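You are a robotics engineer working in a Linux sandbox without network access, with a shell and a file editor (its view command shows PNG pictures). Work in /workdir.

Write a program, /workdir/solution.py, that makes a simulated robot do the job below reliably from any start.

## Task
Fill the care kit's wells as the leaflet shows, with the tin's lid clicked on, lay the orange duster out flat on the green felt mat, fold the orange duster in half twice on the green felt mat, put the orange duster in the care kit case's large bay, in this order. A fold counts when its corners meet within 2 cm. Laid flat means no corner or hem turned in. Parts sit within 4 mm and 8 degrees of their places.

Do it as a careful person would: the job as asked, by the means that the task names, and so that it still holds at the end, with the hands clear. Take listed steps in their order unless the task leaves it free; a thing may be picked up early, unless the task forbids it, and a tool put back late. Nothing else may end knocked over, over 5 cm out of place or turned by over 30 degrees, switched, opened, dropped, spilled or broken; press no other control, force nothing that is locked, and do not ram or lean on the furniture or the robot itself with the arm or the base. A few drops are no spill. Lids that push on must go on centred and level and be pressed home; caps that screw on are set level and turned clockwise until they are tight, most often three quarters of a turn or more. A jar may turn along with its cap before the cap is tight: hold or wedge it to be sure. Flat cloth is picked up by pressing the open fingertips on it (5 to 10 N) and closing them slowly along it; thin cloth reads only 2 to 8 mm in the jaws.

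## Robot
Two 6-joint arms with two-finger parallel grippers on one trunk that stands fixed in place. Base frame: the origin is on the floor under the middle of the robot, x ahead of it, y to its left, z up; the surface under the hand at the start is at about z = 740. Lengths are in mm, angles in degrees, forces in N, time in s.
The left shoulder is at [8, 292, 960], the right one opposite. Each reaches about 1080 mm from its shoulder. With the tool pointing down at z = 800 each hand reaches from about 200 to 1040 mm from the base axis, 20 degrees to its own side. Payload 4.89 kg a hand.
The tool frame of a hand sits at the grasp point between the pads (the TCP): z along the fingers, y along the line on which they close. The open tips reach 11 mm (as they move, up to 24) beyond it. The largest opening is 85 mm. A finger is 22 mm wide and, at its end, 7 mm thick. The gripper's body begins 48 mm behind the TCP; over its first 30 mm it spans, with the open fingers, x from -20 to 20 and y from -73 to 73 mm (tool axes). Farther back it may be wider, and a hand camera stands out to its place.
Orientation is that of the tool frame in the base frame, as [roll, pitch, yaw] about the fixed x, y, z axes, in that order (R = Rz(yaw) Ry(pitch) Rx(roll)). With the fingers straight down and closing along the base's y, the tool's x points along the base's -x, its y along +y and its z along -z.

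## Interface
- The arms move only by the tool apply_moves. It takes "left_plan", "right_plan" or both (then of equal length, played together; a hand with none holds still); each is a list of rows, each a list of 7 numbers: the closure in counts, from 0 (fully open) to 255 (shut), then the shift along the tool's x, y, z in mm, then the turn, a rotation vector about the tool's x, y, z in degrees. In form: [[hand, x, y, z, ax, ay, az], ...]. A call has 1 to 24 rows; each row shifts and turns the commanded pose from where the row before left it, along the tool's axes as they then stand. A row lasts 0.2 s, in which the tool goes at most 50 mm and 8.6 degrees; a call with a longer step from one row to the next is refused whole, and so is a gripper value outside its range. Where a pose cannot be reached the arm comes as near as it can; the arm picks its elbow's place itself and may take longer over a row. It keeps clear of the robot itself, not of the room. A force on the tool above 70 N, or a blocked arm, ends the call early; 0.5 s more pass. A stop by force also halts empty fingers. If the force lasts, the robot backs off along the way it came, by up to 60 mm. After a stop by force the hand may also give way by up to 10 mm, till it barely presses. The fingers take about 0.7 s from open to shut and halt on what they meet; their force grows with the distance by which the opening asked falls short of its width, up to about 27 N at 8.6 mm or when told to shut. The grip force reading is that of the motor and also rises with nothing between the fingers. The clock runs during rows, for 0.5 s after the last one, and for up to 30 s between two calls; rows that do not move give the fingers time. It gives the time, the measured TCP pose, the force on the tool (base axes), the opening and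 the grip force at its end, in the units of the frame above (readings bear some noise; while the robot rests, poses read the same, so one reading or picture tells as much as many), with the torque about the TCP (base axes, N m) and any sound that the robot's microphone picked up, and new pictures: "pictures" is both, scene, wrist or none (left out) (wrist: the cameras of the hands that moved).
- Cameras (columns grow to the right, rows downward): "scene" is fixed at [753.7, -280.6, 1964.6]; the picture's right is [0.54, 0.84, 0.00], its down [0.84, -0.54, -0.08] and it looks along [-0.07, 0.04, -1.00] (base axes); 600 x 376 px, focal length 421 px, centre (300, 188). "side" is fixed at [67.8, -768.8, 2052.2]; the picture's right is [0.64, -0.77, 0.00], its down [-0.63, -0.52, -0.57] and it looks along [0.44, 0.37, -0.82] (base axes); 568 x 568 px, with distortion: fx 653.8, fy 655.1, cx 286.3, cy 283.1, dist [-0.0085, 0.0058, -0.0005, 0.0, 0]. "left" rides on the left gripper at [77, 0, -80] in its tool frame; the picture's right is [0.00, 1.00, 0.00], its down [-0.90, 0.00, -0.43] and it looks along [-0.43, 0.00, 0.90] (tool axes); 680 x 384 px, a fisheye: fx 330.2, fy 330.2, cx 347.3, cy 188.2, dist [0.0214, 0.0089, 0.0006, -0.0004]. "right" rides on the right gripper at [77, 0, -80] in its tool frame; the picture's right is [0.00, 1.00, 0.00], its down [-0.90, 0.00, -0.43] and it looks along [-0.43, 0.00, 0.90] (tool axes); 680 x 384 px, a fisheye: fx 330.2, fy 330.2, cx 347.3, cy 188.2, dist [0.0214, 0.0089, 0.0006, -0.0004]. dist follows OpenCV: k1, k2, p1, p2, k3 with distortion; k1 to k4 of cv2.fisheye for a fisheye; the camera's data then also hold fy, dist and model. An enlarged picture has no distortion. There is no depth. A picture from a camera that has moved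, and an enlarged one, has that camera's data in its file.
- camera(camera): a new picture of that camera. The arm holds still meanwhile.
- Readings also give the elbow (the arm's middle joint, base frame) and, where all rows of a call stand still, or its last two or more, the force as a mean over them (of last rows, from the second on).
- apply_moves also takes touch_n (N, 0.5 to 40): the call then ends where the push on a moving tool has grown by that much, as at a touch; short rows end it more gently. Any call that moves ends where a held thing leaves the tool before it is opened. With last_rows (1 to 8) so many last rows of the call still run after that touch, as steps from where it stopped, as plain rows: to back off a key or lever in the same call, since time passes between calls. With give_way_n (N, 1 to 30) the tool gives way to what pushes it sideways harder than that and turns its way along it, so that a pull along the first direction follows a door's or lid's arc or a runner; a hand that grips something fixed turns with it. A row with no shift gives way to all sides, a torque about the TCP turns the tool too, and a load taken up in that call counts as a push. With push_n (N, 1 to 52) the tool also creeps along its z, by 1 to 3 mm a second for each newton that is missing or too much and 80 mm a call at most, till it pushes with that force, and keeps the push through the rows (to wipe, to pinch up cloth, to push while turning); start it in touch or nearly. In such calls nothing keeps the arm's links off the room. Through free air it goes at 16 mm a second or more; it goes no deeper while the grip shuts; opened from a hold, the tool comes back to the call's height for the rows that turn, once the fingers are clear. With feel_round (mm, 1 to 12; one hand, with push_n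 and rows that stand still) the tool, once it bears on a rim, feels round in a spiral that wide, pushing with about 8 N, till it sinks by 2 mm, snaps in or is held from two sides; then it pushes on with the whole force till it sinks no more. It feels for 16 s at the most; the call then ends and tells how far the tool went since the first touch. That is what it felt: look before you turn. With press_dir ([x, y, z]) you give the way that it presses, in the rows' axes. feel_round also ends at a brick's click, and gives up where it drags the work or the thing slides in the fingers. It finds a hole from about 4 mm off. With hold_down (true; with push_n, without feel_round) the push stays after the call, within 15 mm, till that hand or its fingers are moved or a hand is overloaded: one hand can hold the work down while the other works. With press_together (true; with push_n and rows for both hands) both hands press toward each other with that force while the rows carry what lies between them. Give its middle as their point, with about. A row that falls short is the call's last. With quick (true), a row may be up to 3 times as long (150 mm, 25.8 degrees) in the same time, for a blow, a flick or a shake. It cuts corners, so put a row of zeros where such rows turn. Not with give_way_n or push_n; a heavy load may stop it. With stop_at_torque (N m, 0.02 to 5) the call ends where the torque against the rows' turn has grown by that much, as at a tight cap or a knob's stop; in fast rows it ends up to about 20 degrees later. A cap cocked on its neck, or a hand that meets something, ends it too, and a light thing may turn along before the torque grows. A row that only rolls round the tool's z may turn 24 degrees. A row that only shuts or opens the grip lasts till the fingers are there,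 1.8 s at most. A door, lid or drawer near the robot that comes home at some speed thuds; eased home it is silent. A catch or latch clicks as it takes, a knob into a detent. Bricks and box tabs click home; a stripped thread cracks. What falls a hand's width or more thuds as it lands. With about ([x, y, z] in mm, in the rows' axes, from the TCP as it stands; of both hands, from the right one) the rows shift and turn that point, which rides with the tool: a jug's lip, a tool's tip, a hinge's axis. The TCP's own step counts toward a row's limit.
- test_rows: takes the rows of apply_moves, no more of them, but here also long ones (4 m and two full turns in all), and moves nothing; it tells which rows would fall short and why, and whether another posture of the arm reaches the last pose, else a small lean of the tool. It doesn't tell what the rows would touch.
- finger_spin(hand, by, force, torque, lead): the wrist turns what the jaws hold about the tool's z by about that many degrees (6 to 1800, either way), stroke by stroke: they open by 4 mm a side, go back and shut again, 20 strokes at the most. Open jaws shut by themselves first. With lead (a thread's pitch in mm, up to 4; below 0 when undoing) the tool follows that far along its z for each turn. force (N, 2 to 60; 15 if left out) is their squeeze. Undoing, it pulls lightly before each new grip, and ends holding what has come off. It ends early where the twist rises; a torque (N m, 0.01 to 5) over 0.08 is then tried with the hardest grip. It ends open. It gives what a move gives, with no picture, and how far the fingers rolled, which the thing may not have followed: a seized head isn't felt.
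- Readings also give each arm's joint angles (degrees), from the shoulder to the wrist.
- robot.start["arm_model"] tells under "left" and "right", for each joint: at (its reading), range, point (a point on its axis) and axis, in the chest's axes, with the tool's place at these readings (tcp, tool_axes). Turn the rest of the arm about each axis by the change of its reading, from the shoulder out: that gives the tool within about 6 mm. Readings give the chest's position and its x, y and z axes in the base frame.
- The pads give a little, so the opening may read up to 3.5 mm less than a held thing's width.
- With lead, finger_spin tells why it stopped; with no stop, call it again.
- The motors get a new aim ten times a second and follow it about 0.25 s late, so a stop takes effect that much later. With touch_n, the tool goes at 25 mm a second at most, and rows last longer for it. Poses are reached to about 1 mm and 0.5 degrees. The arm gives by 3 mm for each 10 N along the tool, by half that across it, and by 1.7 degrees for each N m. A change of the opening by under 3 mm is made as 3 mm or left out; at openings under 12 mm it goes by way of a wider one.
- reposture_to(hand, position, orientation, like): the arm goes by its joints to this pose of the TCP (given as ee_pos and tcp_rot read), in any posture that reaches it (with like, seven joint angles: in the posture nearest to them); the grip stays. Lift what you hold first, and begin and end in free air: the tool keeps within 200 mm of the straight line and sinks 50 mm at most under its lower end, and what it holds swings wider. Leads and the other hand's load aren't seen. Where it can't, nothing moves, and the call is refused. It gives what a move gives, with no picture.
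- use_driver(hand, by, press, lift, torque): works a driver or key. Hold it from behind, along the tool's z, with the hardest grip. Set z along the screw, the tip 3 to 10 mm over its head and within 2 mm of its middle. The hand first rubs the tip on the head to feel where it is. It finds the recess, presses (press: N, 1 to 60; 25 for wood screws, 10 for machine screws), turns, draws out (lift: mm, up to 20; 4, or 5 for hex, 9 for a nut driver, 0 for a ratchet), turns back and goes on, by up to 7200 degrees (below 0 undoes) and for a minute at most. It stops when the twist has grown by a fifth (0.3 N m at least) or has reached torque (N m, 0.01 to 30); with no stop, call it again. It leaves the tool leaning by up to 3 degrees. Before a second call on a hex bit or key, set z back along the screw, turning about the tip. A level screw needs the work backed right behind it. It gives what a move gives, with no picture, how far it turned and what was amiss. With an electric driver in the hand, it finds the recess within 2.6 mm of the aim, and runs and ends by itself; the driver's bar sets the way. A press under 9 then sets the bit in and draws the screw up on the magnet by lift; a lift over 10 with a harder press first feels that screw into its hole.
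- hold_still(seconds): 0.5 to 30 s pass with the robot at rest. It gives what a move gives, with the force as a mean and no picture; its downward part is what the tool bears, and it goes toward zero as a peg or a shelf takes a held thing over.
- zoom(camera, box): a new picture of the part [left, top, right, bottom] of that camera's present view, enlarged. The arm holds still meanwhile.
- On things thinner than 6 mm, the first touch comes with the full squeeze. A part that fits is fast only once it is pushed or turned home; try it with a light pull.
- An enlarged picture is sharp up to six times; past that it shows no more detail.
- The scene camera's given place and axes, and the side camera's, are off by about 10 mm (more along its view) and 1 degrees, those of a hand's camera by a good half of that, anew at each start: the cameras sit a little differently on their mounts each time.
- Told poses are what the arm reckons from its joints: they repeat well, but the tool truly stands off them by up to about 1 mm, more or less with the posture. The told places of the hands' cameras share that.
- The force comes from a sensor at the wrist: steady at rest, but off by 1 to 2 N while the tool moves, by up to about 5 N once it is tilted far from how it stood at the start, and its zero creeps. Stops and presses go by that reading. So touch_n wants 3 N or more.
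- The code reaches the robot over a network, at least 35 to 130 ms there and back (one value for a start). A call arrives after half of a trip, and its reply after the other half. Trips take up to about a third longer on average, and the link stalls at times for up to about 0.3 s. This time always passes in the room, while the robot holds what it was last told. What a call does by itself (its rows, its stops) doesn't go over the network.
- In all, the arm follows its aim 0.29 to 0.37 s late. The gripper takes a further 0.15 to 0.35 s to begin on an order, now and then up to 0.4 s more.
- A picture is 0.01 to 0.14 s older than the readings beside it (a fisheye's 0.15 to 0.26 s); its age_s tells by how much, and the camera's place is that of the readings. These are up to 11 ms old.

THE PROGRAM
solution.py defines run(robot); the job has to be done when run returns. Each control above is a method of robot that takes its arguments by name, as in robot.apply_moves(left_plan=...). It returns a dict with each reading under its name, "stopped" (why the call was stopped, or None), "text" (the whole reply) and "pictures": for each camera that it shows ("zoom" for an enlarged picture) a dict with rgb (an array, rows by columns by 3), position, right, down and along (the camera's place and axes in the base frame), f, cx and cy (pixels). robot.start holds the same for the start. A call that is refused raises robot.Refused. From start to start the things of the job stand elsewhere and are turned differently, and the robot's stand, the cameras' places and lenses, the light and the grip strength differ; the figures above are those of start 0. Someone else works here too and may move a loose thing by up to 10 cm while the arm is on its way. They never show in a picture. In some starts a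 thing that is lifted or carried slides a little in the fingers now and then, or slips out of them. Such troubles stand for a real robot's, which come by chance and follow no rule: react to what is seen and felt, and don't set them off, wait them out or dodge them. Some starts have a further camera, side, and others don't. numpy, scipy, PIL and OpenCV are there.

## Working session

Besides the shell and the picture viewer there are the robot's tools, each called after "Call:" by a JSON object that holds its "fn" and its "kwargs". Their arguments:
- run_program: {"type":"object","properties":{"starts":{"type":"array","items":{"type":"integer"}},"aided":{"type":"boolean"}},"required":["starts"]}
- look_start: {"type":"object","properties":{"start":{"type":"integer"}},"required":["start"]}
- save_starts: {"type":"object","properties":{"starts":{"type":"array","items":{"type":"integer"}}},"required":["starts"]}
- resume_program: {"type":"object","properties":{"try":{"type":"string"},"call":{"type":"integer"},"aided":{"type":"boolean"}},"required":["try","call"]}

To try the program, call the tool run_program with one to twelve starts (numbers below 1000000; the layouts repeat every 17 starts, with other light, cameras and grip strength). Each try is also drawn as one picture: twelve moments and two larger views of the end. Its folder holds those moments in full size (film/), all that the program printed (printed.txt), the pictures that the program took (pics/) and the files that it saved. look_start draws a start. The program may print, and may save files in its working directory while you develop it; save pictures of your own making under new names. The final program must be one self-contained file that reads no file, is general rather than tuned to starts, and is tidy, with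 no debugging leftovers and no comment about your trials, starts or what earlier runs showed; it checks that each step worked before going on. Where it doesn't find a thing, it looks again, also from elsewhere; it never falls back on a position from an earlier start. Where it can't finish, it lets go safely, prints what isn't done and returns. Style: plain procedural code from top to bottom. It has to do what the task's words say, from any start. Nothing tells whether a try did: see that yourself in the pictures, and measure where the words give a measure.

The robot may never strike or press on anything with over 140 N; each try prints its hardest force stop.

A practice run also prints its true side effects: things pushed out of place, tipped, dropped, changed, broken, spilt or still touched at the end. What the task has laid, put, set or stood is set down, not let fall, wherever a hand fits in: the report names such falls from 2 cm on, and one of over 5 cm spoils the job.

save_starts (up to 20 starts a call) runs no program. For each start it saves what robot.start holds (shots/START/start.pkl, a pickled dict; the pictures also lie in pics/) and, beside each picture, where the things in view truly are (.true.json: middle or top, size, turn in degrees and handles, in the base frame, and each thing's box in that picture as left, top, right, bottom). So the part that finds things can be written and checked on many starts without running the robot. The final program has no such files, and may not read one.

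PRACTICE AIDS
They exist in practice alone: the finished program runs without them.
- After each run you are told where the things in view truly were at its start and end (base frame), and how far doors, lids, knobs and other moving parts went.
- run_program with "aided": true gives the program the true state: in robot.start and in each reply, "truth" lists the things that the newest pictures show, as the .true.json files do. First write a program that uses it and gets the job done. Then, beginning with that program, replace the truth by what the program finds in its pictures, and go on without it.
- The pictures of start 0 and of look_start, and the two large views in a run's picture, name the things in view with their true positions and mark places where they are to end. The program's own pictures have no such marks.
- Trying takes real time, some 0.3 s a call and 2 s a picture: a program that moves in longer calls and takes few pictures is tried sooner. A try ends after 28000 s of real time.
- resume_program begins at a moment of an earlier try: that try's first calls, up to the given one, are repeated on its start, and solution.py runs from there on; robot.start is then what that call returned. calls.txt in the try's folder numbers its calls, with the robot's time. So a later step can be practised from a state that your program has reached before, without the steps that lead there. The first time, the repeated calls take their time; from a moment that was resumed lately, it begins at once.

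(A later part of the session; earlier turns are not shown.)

View /workdir/pics/b.png

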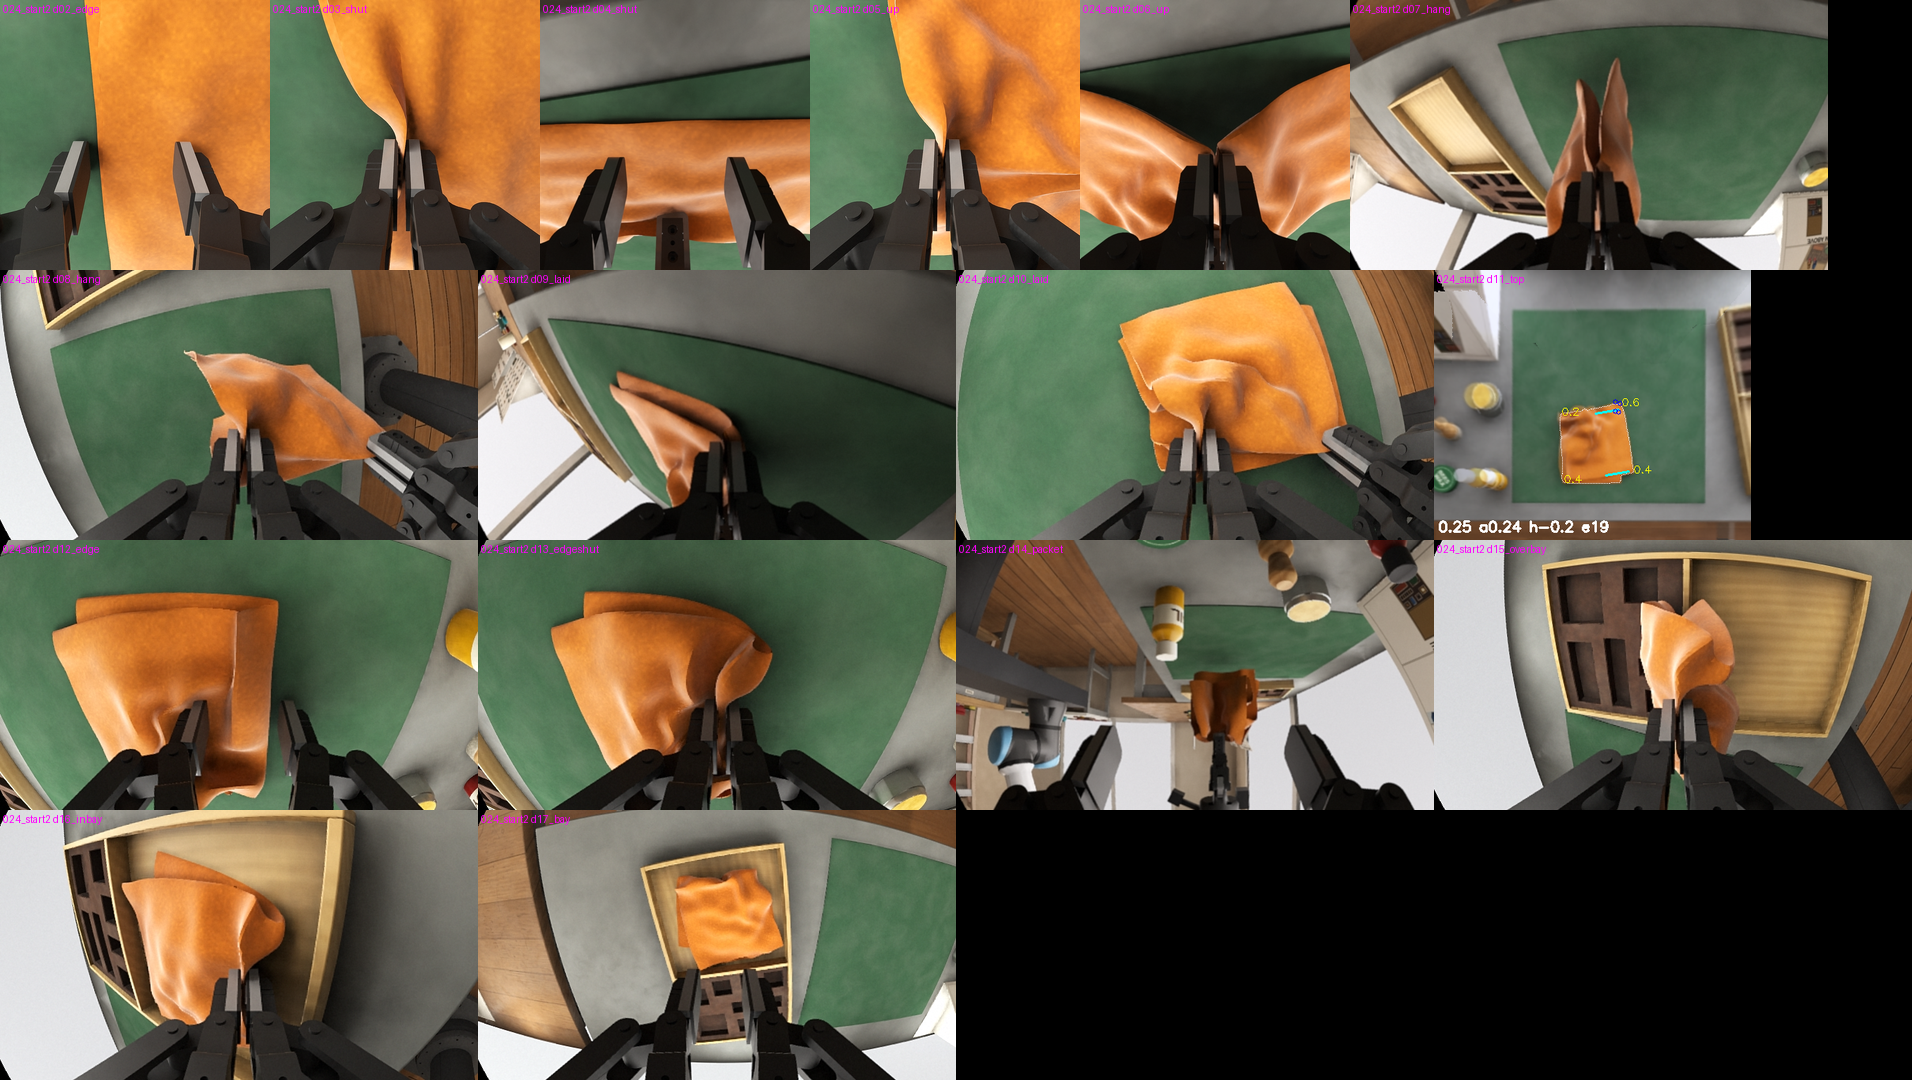

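```bash
cd /workdir/dev; ls -la; wc -l p*.py; cat build.sh; cat p1_motion.py
```

```text
total 268
drwxr-xr-x 4 agent agent  4096 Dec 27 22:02 .
drwxr-xr-x 8 agent agent  4096 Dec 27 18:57 ..
drwxr-xr-x 2 agent agent  4096 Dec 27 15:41 __pycache__
-rw-r--r-- 1 agent agent  1310 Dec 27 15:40 basic.py
-rwxr-xr-x 1 agent agent   356 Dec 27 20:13 brief
-rwxr-xr-x 1 agent agent   177 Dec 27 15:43 build.sh
-rw-r--r-- 1 agent agent   653 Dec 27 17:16 cal11.pkl
-rw-r--r-- 1 agent agent   653 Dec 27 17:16 cal12.pkl
-rw-r--r-- 1 agent agent   653 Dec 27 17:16 cal13.pkl
-rw-r--r-- 1 agent agent   653 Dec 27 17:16 cal14.pkl
-rw-r--r-- 1 agent agent   653 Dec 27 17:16 cal17.pkl
-rw-r--r-- 1 agent agent   653 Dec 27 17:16 cal2.pkl
-rw-r--r-- 1 agent agent   653 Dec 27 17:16 cal24.pkl
-rw-r--r-- 1 agent agent   653 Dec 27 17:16 cal3.pkl
-rw-r--r-- 1 agent agent   653 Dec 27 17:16 cal4.pkl
-rw-r--r-- 1 agent agent   653 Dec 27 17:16 cal5.pkl
-rw-r--r-- 1 agent agent   653 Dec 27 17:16 cal8.pkl
-rw-r--r-- 1 agent agent   653 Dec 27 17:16 cal9.pkl
-rw-r--r-- 1 agent agent  5331 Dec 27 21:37 dbg.py
-rwxr-xr-x 1 agent agent   104 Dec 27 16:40 lg
-rw-r--r-- 1 agent agent  1878 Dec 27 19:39 mock.py
-rw-r--r-- 1 agent agent   705 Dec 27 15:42 mont.py
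-rw-r--r-- 1 agent agent  1590 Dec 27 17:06 off.py
drwxr-xr-x 2 agent agent  4096 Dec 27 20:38 old
-rw-r--r-- 1 agent agent  7996 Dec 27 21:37 p1_motion.py
-rw-r--r-- 1 agent agent  5404 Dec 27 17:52 p2_camera.py
-rw-r--r-- 1 agent agent  8191 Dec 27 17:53 p3_mat.py
-rw-r--r-- 1 agent agent 12060 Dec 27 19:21 p4_parts.py
-rw-r--r-- 1 agent agent 21748 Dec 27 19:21 p5_kit.py
-rw-r--r-- 1 agent agent  5560 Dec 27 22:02 p6_cloth.py
-rw-r--r-- 1 agent agent 14025 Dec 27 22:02 p7_flat.py
-rw-r--r-- 1 agent agent  4170 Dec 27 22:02 p8_fold.py
-rw-r--r-- 1 agent agent   506 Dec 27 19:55 redo.py
-rw-r--r-- 1 agent agent   752 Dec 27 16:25 rows.py
-rw-r--r-- 1 agent agent  1428 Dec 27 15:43 x1.py
-rw-r--r-- 1 agent agent   527 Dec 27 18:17 x10.py
-rw-r--r-- 1 agent agent  1688 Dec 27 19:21 x11.py
-rw-r--r-- 1 agent agent  1024 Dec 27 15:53 x2.py
-rw-r--r-- 1 agent agent  1154 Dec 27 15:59 x3.py
-rw-r--r-- 1 agent agent  1501 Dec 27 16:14 x4.py
-rw-r--r-- 1 agent agent   998 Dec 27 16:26 x5.py
-rw-r--r-- 1 agent agent  1518 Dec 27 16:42 x6.py
-rw-r--r-- 1 agent agent   777 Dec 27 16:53 x7.py
-rw-r--r-- 1 agent agent   779 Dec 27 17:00 x8.py
-rw-r--r-- 1 agent agent   623 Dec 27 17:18 x9.py
-rw-r--r-- 1 agent agent  3921 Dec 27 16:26 xc.py
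-rw-r--r-- 1 agent agent   784 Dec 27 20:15 y1.py
-rw-r--r-- 1 agent agent  1476 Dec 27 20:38 y2.py
-rw-r--r-- 1 agent agent  1173 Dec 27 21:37 y3.py
-rw-r--r-- 1 agent agent  1587 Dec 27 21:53 y4.py
-rw-r--r-- 1 agent agent  1606 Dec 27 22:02 y5.py
  213 p1_motion.py
  119 p2_camera.py
  155 p3_mat.py
  215 p4_parts.py
  499 p5_kit.py
  121 p6_cloth.py
  266 p7_flat.py
   86 p8_fold.py
 1674 total
#!/bin/bash
# usage: build.sh main.py [more]  -> solution.py with debug helpers
cd /workdir/dev
cat p[0-9]*.py dbg.py "$@" > ../solution.py
python3 -m py_compile ../solution.py
import itertools

import cv2
import numpy as np
from scipy import ndimage
from scipy.optimize import least_squares
from scipy.spatial import cKDTree
from scipy.spatial.transform import Rotation

HANDS = ("left", "right")
UP = np.array([0.0, 0.0, 1.0])
ARM_LENGTH, WRIST_ASIDE, WRIST_AHEAD, TOOL_LENGTH = 817.0, 134.0, 100.0, 242.0
W = {}  # what the program knows: the robot, its last reply, the commanded poses, the things found


class Unfinished(Exception):
    """A step that can't be done."""


# ---------------------------------------------------------------- geometry

def vec(*values):
    return np.array(values, float)


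def at_height(point, z):
    return vec(point[0], point[1], z)


def unit(v):
    return v / max(np.linalg.norm(v), 1e-9)


def heading(angle):
    return vec(np.cos(np.radians(angle)), np.sin(np.radians(angle)), 0)


def bearing(v):
    return float(np.degrees(np.arctan2(v[1], v[0])))


def wrap(angle, period=360.0):
    return (angle + period / 2) % period - period / 2


def spin(axis, angle):
    return Rotation.from_rotvec(np.radians(angle) * np.asarray(axis, float)).as_matrix()


def down(yaw, pitch=0.0):
    """Tool axes: fingers down, closing across the heading yaw, tips swung toward it by pitch."""
    return spin(UP, yaw) @ np.diag([-1.0, 1.0, -1.0]) @ spin((0, 1, 0), -pitch)


def angle_between(a, b):
    return float(np.degrees(Rotation.from_matrix(a.T @ b).magnitude()))


# ---------------------------------------------------------------- arms

def other(hand):
    return HANDS[hand == "left"]


def pose(hand):
    reply = W["reply"]
    rot = Rotation.from_euler("xyz", reply[hand + "_tcp_rot"], degrees=True)
    return np.array(reply[hand + "_ee_pos"], float), rot.as_matrix()


def gap(hand):
    return W["reply"][hand + "_finger_gap"]


def force(hand):
    return np.array(W["reply"][hand + "_ft_force"], float)


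def joints(hand):
    return np.array(W["reply"][hand + "_joint angles"], float)


def counts(opening):
    return float(np.interp(opening, [0, 4, 18.5, 32.4, 45.2, 58.4, 72.4, 85], [255, 241, 200, 160, 120, 80, 40, 0]))


def tip_length(opening):
    """How far the fingertips reach beyond the TCP at this opening."""
    return float(np.interp(opening, [18, 32, 45, 58, 72, 85], [24, 23.1, 21.5, 19, 15.2, 10.6]))


def azimuth(hand, wrist):
    """Heading of the arm's plane when its wrist is at this place."""
    out = wrist - W["base"][hand]
    aside = np.degrees(np.arcsin(min(1.0, WRIST_ASIDE / np.hypot(out[0], out[1]))))
    return bearing(out) + (aside if hand == "left" else -aside)


def slack(hand, point, axes):
    """By how many mm the arm could stretch farther than this pose needs."""
    wrist = point - TOOL_LENGTH * axes[:, 2]
    ahead = heading(azimuth(hand, wrist))
    out = wrist - WRIST_AHEAD * unit(np.cross(axes[:, 2], np.cross(UP, ahead))) - W["base"][hand]
    return ARM_LENGTH - np.hypot(out @ ahead, out[2])


def leant(hand, point, axes, spare=14):
    """These tool axes, leant outward as far as the arm needs to get to this point."""
    across = np.cross(heading(azimuth(hand, point)), UP)
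    for lean in np.arange(0, 61, 1.0):
        if slack(hand, point, spin(across, lean) @ axes) > spare:
            break
    return spin(across, lean) @ axes


def reaching(hand, point, yaw, pitch=0.0):
    return leant(hand, point, down(yaw, pitch))


def lean_of(axes):
    return float(np.degrees(np.arccos(np.clip(-axes[2, 2], -1, 1))))


def yaw_and_lean(hand, point, axes):
    """Splits tool axes into a yaw within the wrist's range and a lean (rotation vector)."""
    lean = unit(np.cross(-UP, axes[:, 2])) * lean_of(axes)
    level = Rotation.from_rotvec(-lean, degrees=True).as_matrix() @ axes
    middle = azimuth(hand, point - TOOL_LENGTH * axes[:, 2])
    return middle + wrap(bearing(-level[:, 0]) - middle), lean


def yaw_of(hand):
    return yaw_and_lean(hand, *W["aim"][hand])[0]


def begin(robot):
    W.update(robot=robot, reply=robot.start, mount={}, gain={}, case=np.zeros(4), filled=[], parts={}, clicks=0, tin=0.0, duster=np.zeros((0, 3)))
    chest = np.array(robot.start["chest position"], float)
    W["base"] = {hand: chest + robot.start["arm_model"][hand]["point"][0] for hand in HANDS}
    W["aim"] = {hand: pose(hand) for hand in HANDS}
    W["grip"] = {hand: 0.0 if gap(hand) > 30 else 255.0 for hand in HANDS}


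def play(paths, within=6.0, **options):
    """Sends each hand through its list of poses, one row apiece. Returns why it stopped, or None.

    A hand that ends farther than within from its pose has fallen short."""
    while next(iter(paths.values())):
        plans = {}
        for hand, path in paths.items():
            rows = []
            for point, axes in path[:24]:
                was_point, was_axes = W["aim"][hand]
                turn = Rotation.from_matrix(was_axes.T @ axes).as_rotvec(degrees=True)
                rows.append([W["grip"][hand], *(was_axes.T @ (point - was_point)).tolist(), *turn.tolist()])
                W["aim"][hand] = (point, axes)
            plans[hand + "_plan"] = rows
        W["reply"] = W["robot"].apply_moves(**plans, **options)
        stopped, done = W["reply"]["stopped"], 24
        W["clicks"] += any("heard" in line and ("snap" in line or "click" in line) for line in W["reply"]["text"].splitlines())
        for hand, path in paths.items():
            (point, axes), (aim_point, aim_axes) = pose(hand), W["aim"][hand]
            miss, tilt = np.linalg.norm(point - aim_point), angle_between(axes, aim_axes)
            if stopped or "push_n" in options or "give_way_n" in options:
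                W["aim"][hand] = (point, axes)
            elif miss > 6 or tilt > 3:
                note("SHORT", hand, point - W["mat"], point - aim_point, tilt, W["reply"]["text"][:0])
                W["aim"][hand], done = (point, axes), 23 if len(path) > 24 else 24
                stopped = "fell short" if miss > within or tilt > min(within / 2, 8) else None
        if stopped:
            return stopped
        paths = {hand: path[done:] for hand, path in paths.items()}
    return None


def glide(ways, step=48.0, turn=8.3, rest=0, **options):
    """Moves the hands together through their waypoints, in rows of at most step mm and turn degrees."""
    paths = {hand: [] for hand in ways}
    last = {hand: W["aim"][hand] for hand in ways}
    for leg in range(len(next(iter(ways.values())))):
        legs, rows = {}, 1
        for hand in ways:
            (p0, r0), (p1, r1) = last[hand], ways[hand][leg]
            (yaw0, lean0), (yaw1, lean1) = yaw_and_lean(hand, p0, r0), yaw_and_lean(hand, p1, r1)
            legs[hand] = (p0, p1 - p0, yaw0, yaw1 - yaw0, lean0, lean1 - lean0)
            swing = np.linalg.norm(lean1 - lean0)
            tilted = np.sin(np.radians(max(np.linalg.norm(lean0), np.linalg.norm(lean1))))
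            swing = np.hypot(swing, abs(yaw1 - yaw0) + swing * tilted)
            rows = max(rows, int(np.ceil(max(np.linalg.norm(p1 - p0) / step, swing / turn))))
            last[hand] = (p1, r1)
        for hand, (point, travel, yaw, roll, lean, swing) in legs.items():
            for share in np.arange(1, rows + 1) / rows:
                leaning = Rotation.from_rotvec(lean + share * swing, degrees=True).as_matrix()
                paths[hand].append((point + share * travel, leaning @ down(yaw + share * roll)))
    return play({hand: paths[hand] + [last[hand]] * rest for hand in ways}, **options)


def move(hand, point, axes=None, **options):
    return glide({hand: [(np.array(point, float), W["aim"][hand][1] if axes is None else axes)]}, **options)


def shift(hand, by, **options):
    return move(hand, W["aim"][hand][0] + by, **options)


def go(hand, point, yaw=None, pitch=0.0, **options):
    return move(hand, point, reaching(hand, point, yaw_of(hand) if yaw is None else yaw, pitch), **options)


def set_jaws(hand, opening, rows=1):
    W["grip"][hand] = counts(opening)
    play({hand: [W["aim"][hand]] * rows})
    return gap(hand)
```

```bash
cd /workdir/dev; cat p6_cloth.py; cat p8_fold.py; cat y5.py; cat y3.py
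```

```text
# ---------------------------------------------------------------- handling the duster

def pinch_pose(hand, spot, yaw, wanted=0, opening=45):
    """The pose with both fingertips on this spot, pitched as wanted or as the arm needs; None where it can't reach."""
    for pitch in sorted(range(-40, 29, 2), key=lambda pitch: abs(pitch - wanted)):
        axes = down(yaw, pitch)
        tips = at_height(spot, MAT_TOP + 2 + 11 * abs(np.sin(np.radians(pitch)))) + np.clip(pitch / 2, -6, 6) * heading(yaw)
        point = tips - tip_length(opening) * axes[:, 2]
        if slack(hand, point + 30 * UP, axes) > 12:
            return point, axes, pitch
    return None


def work_jaws(hands, openings, anchor=None, **options):
    """Takes the jaws through these openings. The finger that lies toward a hand's anchor stays where it is."""
    plans = {}
    for hand in hands:
        toward = anchor[hand] @ W["aim"][hand][1] if anchor else np.zeros(3)
        plans[hand + "_plan"] = [[counts(after), *(toward * (before - after) / 2).tolist(), 0, 0, 0]
                                 for before, after in zip(openings, openings[1:])]
    W["reply"] = W["robot"].apply_moves(**plans, **options)
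    for hand in hands:
        W["grip"][hand], W["aim"][hand] = counts(openings[-1]), pose(hand)


def lift(hands, by, **options):
    points = {hand: W["aim"][hand][0] + by * UP for hand in hands}
    glide({hand: [(point, leant(hand, point, W["aim"][hand][1], 6))] for hand, point in points.items()}, **options)
    W["aim"].update({hand: pose(hand) for hand in hands})


def touch_down(hands, depth=24):
    for hand in hands:
        shift(hand, -depth * UP, step=4, touch_n=4)


def pinch(grips, anchor=None, opening=45):
    """Presses the open fingertips on the cloth, at a spot, yaw and pitch for each hand, and closes them along it.

    Tells whether each hand has cloth."""
    ways, W["pitch"] = {}, {}
    for hand, (spot, yaw, pitch) in grips.items():
        W["grip"][hand] = counts(opening)
        point, axes, W["pitch"][hand] = pinch_pose(hand, spot, yaw, pitch, opening)
        high = at_height(point, 880)
        ways[hand] = [(high, reaching(hand, high, yaw, pitch)), (point + 30 * UP, axes), (point + 12 * UP, axes)]
    if glide(ways, step=40, within=10):
        note("blocked")
        return False
    touch_down(grips)
    work_jaws(grips, (opening, *np.linspace(opening, 14, 5), 0, 0, 0, 0), anchor, push_n=7)
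    note("pinch", *[(hand, (pose(hand)[0] - W["mat"]).round().tolist(), W["pitch"][hand]) for hand in grips])
    lift(grips, 10, step=4)
    return all(gap(hand) > 0.7 for hand in grips)


def let_go(hands, opening=45):
    """Opens the jaws and draws the hands back off the cloth."""
    work_jaws(hands, np.linspace(0, opening, 4))
    ways = {}
    for hand in hands:
        point, axes = W["aim"][hand]
        ways[hand] = [(point - 30 * axes[:, 2] + up * UP, axes) for up in (0, 40)]
    glide(ways, step=20)
    W["aim"].update({hand: pose(hand) for hand in hands})


def pair_of_hands():
    """The point between the two hands and how far apart they are."""
    left, right = (pose(hand)[0] for hand in HANDS)
    return (left + right) / 2, np.linalg.norm((left - right)[:2])


def link_hands(yaw):
    """Notes how the hands stand in a pair across the heading yaw, so that they can be moved as one."""
    middle = pair_of_hands()[0]
    W["link"] = {hand: (spin(UP, -yaw) @ (pose(hand)[0] - middle), spin(UP, -yaw) @ pose(hand)[1]) for hand in HANDS}
    return middle


def pair_pose(hand, middle, yaw, tilt):
    """A hand's pose in the pair when that stands across the heading yaw, the fingertips swung toward it by tilt."""
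    turn = spin(heading(yaw + 90), -tilt) @ spin(UP, yaw)
    return middle + turn @ W["link"][hand][0], turn @ W["link"][hand][1]


def together(ways, **options):
    """Moves the pair of hands with its middle through the ways: a point, a yaw and a tilt each."""
    poses = {hand: [pair_pose(hand, *way) for way in ways] for hand in HANDS}
    return glide({hand: [(point, leant(hand, point, axes)) for point, axes in poses[hand]] for hand in HANDS},
                 within=25, **options)


def sweep(hand, points, yaw, pitch=0.0, **options):
    return glide({hand: [(point, reaching(hand, point, yaw, pitch)) for point in points]}, within=25, **options)


def move_duster_aside():
    """Peels the heap off the parts that it may cover, and lays it on the mat's far right quarter."""
    heap, points = W["duster"], obstacles()
    outside = heap[~on_mat(heap, -10)]
    covered = (outside if len(outside) > 30 else heap).mean(0)
    inset = MAT_HALF - np.abs(heap - W["mat"])[:, :2].max(1)
    depth = np.array([np.sum(np.linalg.norm(heap - cell, axis=1) < 22) for cell in heap]) / 95
    merit = np.minimum(inset, 75) + 150 * np.minimum(depth, 0.95) - 0.3 * np.linalg.norm(heap - covered, axis=1)
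    for spot in heap[np.argsort(-merit)]:
        yaws = azimuth("right", spot) + vec(0, 30, -30, 60, -60, 90)
        yaws = [yaw for yaw in yaws if clearance(at_height(spot, MAT_TOP), yaw, 50, points) > 12
                and pinch_pose("right", spot, yaw, 50)]
        if yaws:
            break
    else:
        return
    park("left", spot)
    pinch({"right": (spot, yaws[0], 0)}, opening=50)
    sweep("right", [at_height(spot, 800), at_height(covered, 880), at_height(covered, 1090)], yaws[0], step=20)
    sweep("right", [beside_mat(-110, -40, 1090), beside_mat(-60, -40, 930), beside_mat(110, -40, 790)], yaws[0], step=35)
    set_jaws("right", 50)
    rise("right")


# ---------------------------------------------------------------- folding the duster and putting it away

MARGIN = 11.0  # the first fold's lower layer stands out by this much, so that the second fold's pinch can take it


def middle_line(corners, near_yaw):
    """The ends of the line that halves the duster about across this heading, and the heading square to that line."""
    middles = (corners + np.roll(corners, -1, 0)) / 2
    left = np.argmax(middles @ heading(near_yaw + 90))
    ends = middles[[left, left - 2]]
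    return ends, near_yaw + wrap(bearing(ends[0] - ends[1]) - 90 - near_yaw)


def hang_and_lay(yaw, end, lay_yaw, way):
    """Lifts the duster by the line between the hands, and lays the two hanging halves down on each other.

    The line comes to the point end, across the heading lay_yaw, from ahead (way 1) or from behind (way -1)."""
    middle = link_hands(yaw)

    def stage(back, z, tilt):
        return at_height(end + way * back * heading(lay_yaw), z), lay_yaw, way * tilt

    together([(at_height(middle, 800), yaw, 0), (at_height(middle, 900), yaw, 0), stage(190, 900, 15)], step=20, rest=3)
    note("hang", take("left"), take("right"))
    together([stage(160, 872, 20), stage(40, 785, 35), stage(0, 772, 35)], step=15, rest=1)
    note("laid", take("left"), take("right"))
    let_go(HANDS, 20)


def fold(grips, end, lay_yaw, way):
    if not grips or not pinch(grips):
        return let_go(HANDS)
    hang_and_lay(grips["left"][1] + 90, end, lay_yaw, way)


def fold_first(corners):
    ends, yaw = middle_line(corners, 0)
    spots = ends + 14 * np.outer((-1, 1), heading(yaw + 90)) + MARGIN / 2 * heading(yaw)
    left = 0 if slack("right", beside_mat(35, 10, 770), down(0)) < 14 else 35
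    fold(pair_grips(spots, yaw, (0, 0)), beside_mat(-160, left, 0), -8, 1)


def fold_second(corners):
    ends, yaw = middle_line(corners, 82)
    spots = ends + np.outer((-12, 8.5), heading(yaw + 90))
    way = -1 if W["mat"][1] < -100 else 1
    fold(pair_grips(spots, yaw, (10, 18)), beside_mat(-85, 20 - 65 * way, 0), 82, way)
    return -way * heading(82)


def put_in_bay(corners, outward):
    """Takes the folded duster by its thick edge, which faces outward, and lays it into the large bay."""
    middles = (corners + np.roll(corners, -1, 0)) / 2
    thick = np.argmax(middles @ outward)
    outward = unit(np.cross(corners[(thick + 1) % 4] - corners[thick], UP))
    bay = case_point(*BAY[:2], FLOOR)
    course = min(W["case"][3] + vec(0, 90, 180), key=lambda course: heading(course) @ (bay - W["base"]["right"]))
    turn = 90 if heading(course + 90) @ heading(W["case"][3] + 90) < 0 else -90
    yaws = [azimuth("right", place) + wrap(toward + turn - azimuth("right", place))
            for place, toward in ((middles[thick], bearing(outward)), (bay, course))]
    park("left")
    W["grip"]["right"] = counts(OPEN)
    axes = spin(np.cross(UP, outward), ROLL) @ down(yaws[0])
    point = at_height(middles[thick] - (OPEN / 2 - 7) * outward, MAT_TOP + 3) - tip_length(OPEN) * axes[:, 2]
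    glide({"right": [(point + up * UP, axes) for up in (110, 14)]})
    touch_down(["right"])
    note("edge", pose("right")[0] - W["mat"], take("right"))
    work_jaws(["right"], (OPEN, *np.linspace(OPEN, 14, 5), 0, 0, 0, 0), {"right": -outward}, push_n=7)
    note("edge shut", take("right"))
    point = W["aim"]["right"][0]
    sweep("right", [point + 10 * UP, at_height(point - 50 * outward, 860), at_height(point - 70 * outward, 915)], yaws[0], step=15)
    note("packet", look("left", at_height(point + (-30, 260, 0), 900), -90, 50))
    park("left")

    def stage(ahead, z, tilt):
        point = at_height(bay + ahead * heading(course), z)
        return point, leant("right", point, spin(heading(course + 90), tilt) @ down(yaws[1]))

    glide({"right": [(at_height(point, 980), down(yaws[0])), stage(-75, 980, 0), stage(-75, 895, 10)]}, step=30, rest=3)
    note("over bay", take("right"))
    glide({"right": [stage(-55, 868, 18), stage(35, 795, 35), stage(58, 780, 35)]}, step=12, rest=1)
    note("in bay", take("right"))
    let_go(["right"], 24)
    note("bay", look("right", at_height(bay - (30, 0, 0), 980)))
FROM='020_start2'; OPEN=40; ROLL=3
def crop(h): return take(h,[200,100,500,330])
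def shape(tag):
    outline,_=view_duster(); corners,astray=fit_corners(outline); note(tag,side_lengths(corners),astray); return corners
def run(robot):
    dbegin(robot); log('wall',time.strftime('%X'))
    try:
        W.update(pickle.load(open(f'/workdir/runs/{FROM}/views.pkl','rb'))[-1]['W']); W['missed']=[]
        corners=shape('begin')
        ends,yaw=middle_line(corners,82); out=-heading(yaw+90); way=-1; op=42
        axes=spin(np.cross(UP,out),1.5)@down(yaw if way<0 else yaw-180)
        point=at_height(ends[1]-(op/2-6)*out,MAT_TOP+3)-tip_length(op)*axes[:,2]
        lp,la,_=pinch_pose('left',ends[0]+10*out,yaw-90,20)
        W['grip'].update(left=counts(45),right=counts(op))
        glide({'right':[(point+u*UP+d*out,axes) for u,d in ((130,30),(60,0),(12,0))],'left':[(lp+u*UP-d*out,la) for u,d in ((130,30),(60,0),(12,0))]})
        touch_down(['right']); note('edge',crop('right'))
        work_jaws(['right'],(op,op,*np.linspace(op,14,5),0,0,0,0),{'right':-out},push_n=9)
        note('shut',crop('right'),crop('left'))
        touch_down(['left']); work_jaws(['left'],(45,*np.linspace(45,14,5),0,0,0,0),push_n=7)
        lift(HANDS,10,step=4); lift(HANDS,25,step=8); note('up',crop('right'),crop('left'))
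        hang_and_lay(yaw,beside_mat(-85,20-65*way,0),82,way)
        corners=shape('fold2')
        if side_lengths(corners).max()<175: put_in_bay(corners,-way*heading(82)); cl('end')
    except Exception:
        import traceback; log(traceback.format_exc())
    log('wall',time.strftime('%X'))
ROUNDS=7; OPEN=40; ROLL=5; FROM='020_start2'; STAGE=0
def shape(tag):
    outline,_=view_duster(); corners,astray=fit_corners(outline); note(tag,side_lengths(corners),astray); return corners
def folds(corners,stage=0):
    if stage<1: fold_first(corners); corners=shape('fold1')
    outward=(1 if W["mat"][1] < -100 else -1)*heading(82)
    if stage<2: fold_second(corners); corners=shape('fold2')
    if side_lengths(corners).max()<160: put_in_bay(corners,outward); cl('end')
def run(robot):
    resumed='arm_model' not in robot.start or W.get('x')
    dbegin(robot); log('wall',time.strftime('%X'))
    try:
        if robot.start['clock']>5:
            W.update(pickle.load(open(f'/workdir/runs/{FROM}/views.pkl','rb'))[-1]['W']); W['missed']=[]
            folds(shape('begin'),STAGE)
        else:
            find_mat(robot); park('right'); calibrate('left'); park('left'); calibrate('right')
            t=truth('care kit case'); W['case']=vec(*t['centre'][:2],740,t['yaw'])
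            folds(lay_flat())
    except Unfinished as e: log('UNFINISHED',e)
    except Exception:
        import traceback; log(traceback.format_exc())
    log('wall',time.strftime('%X'))
```

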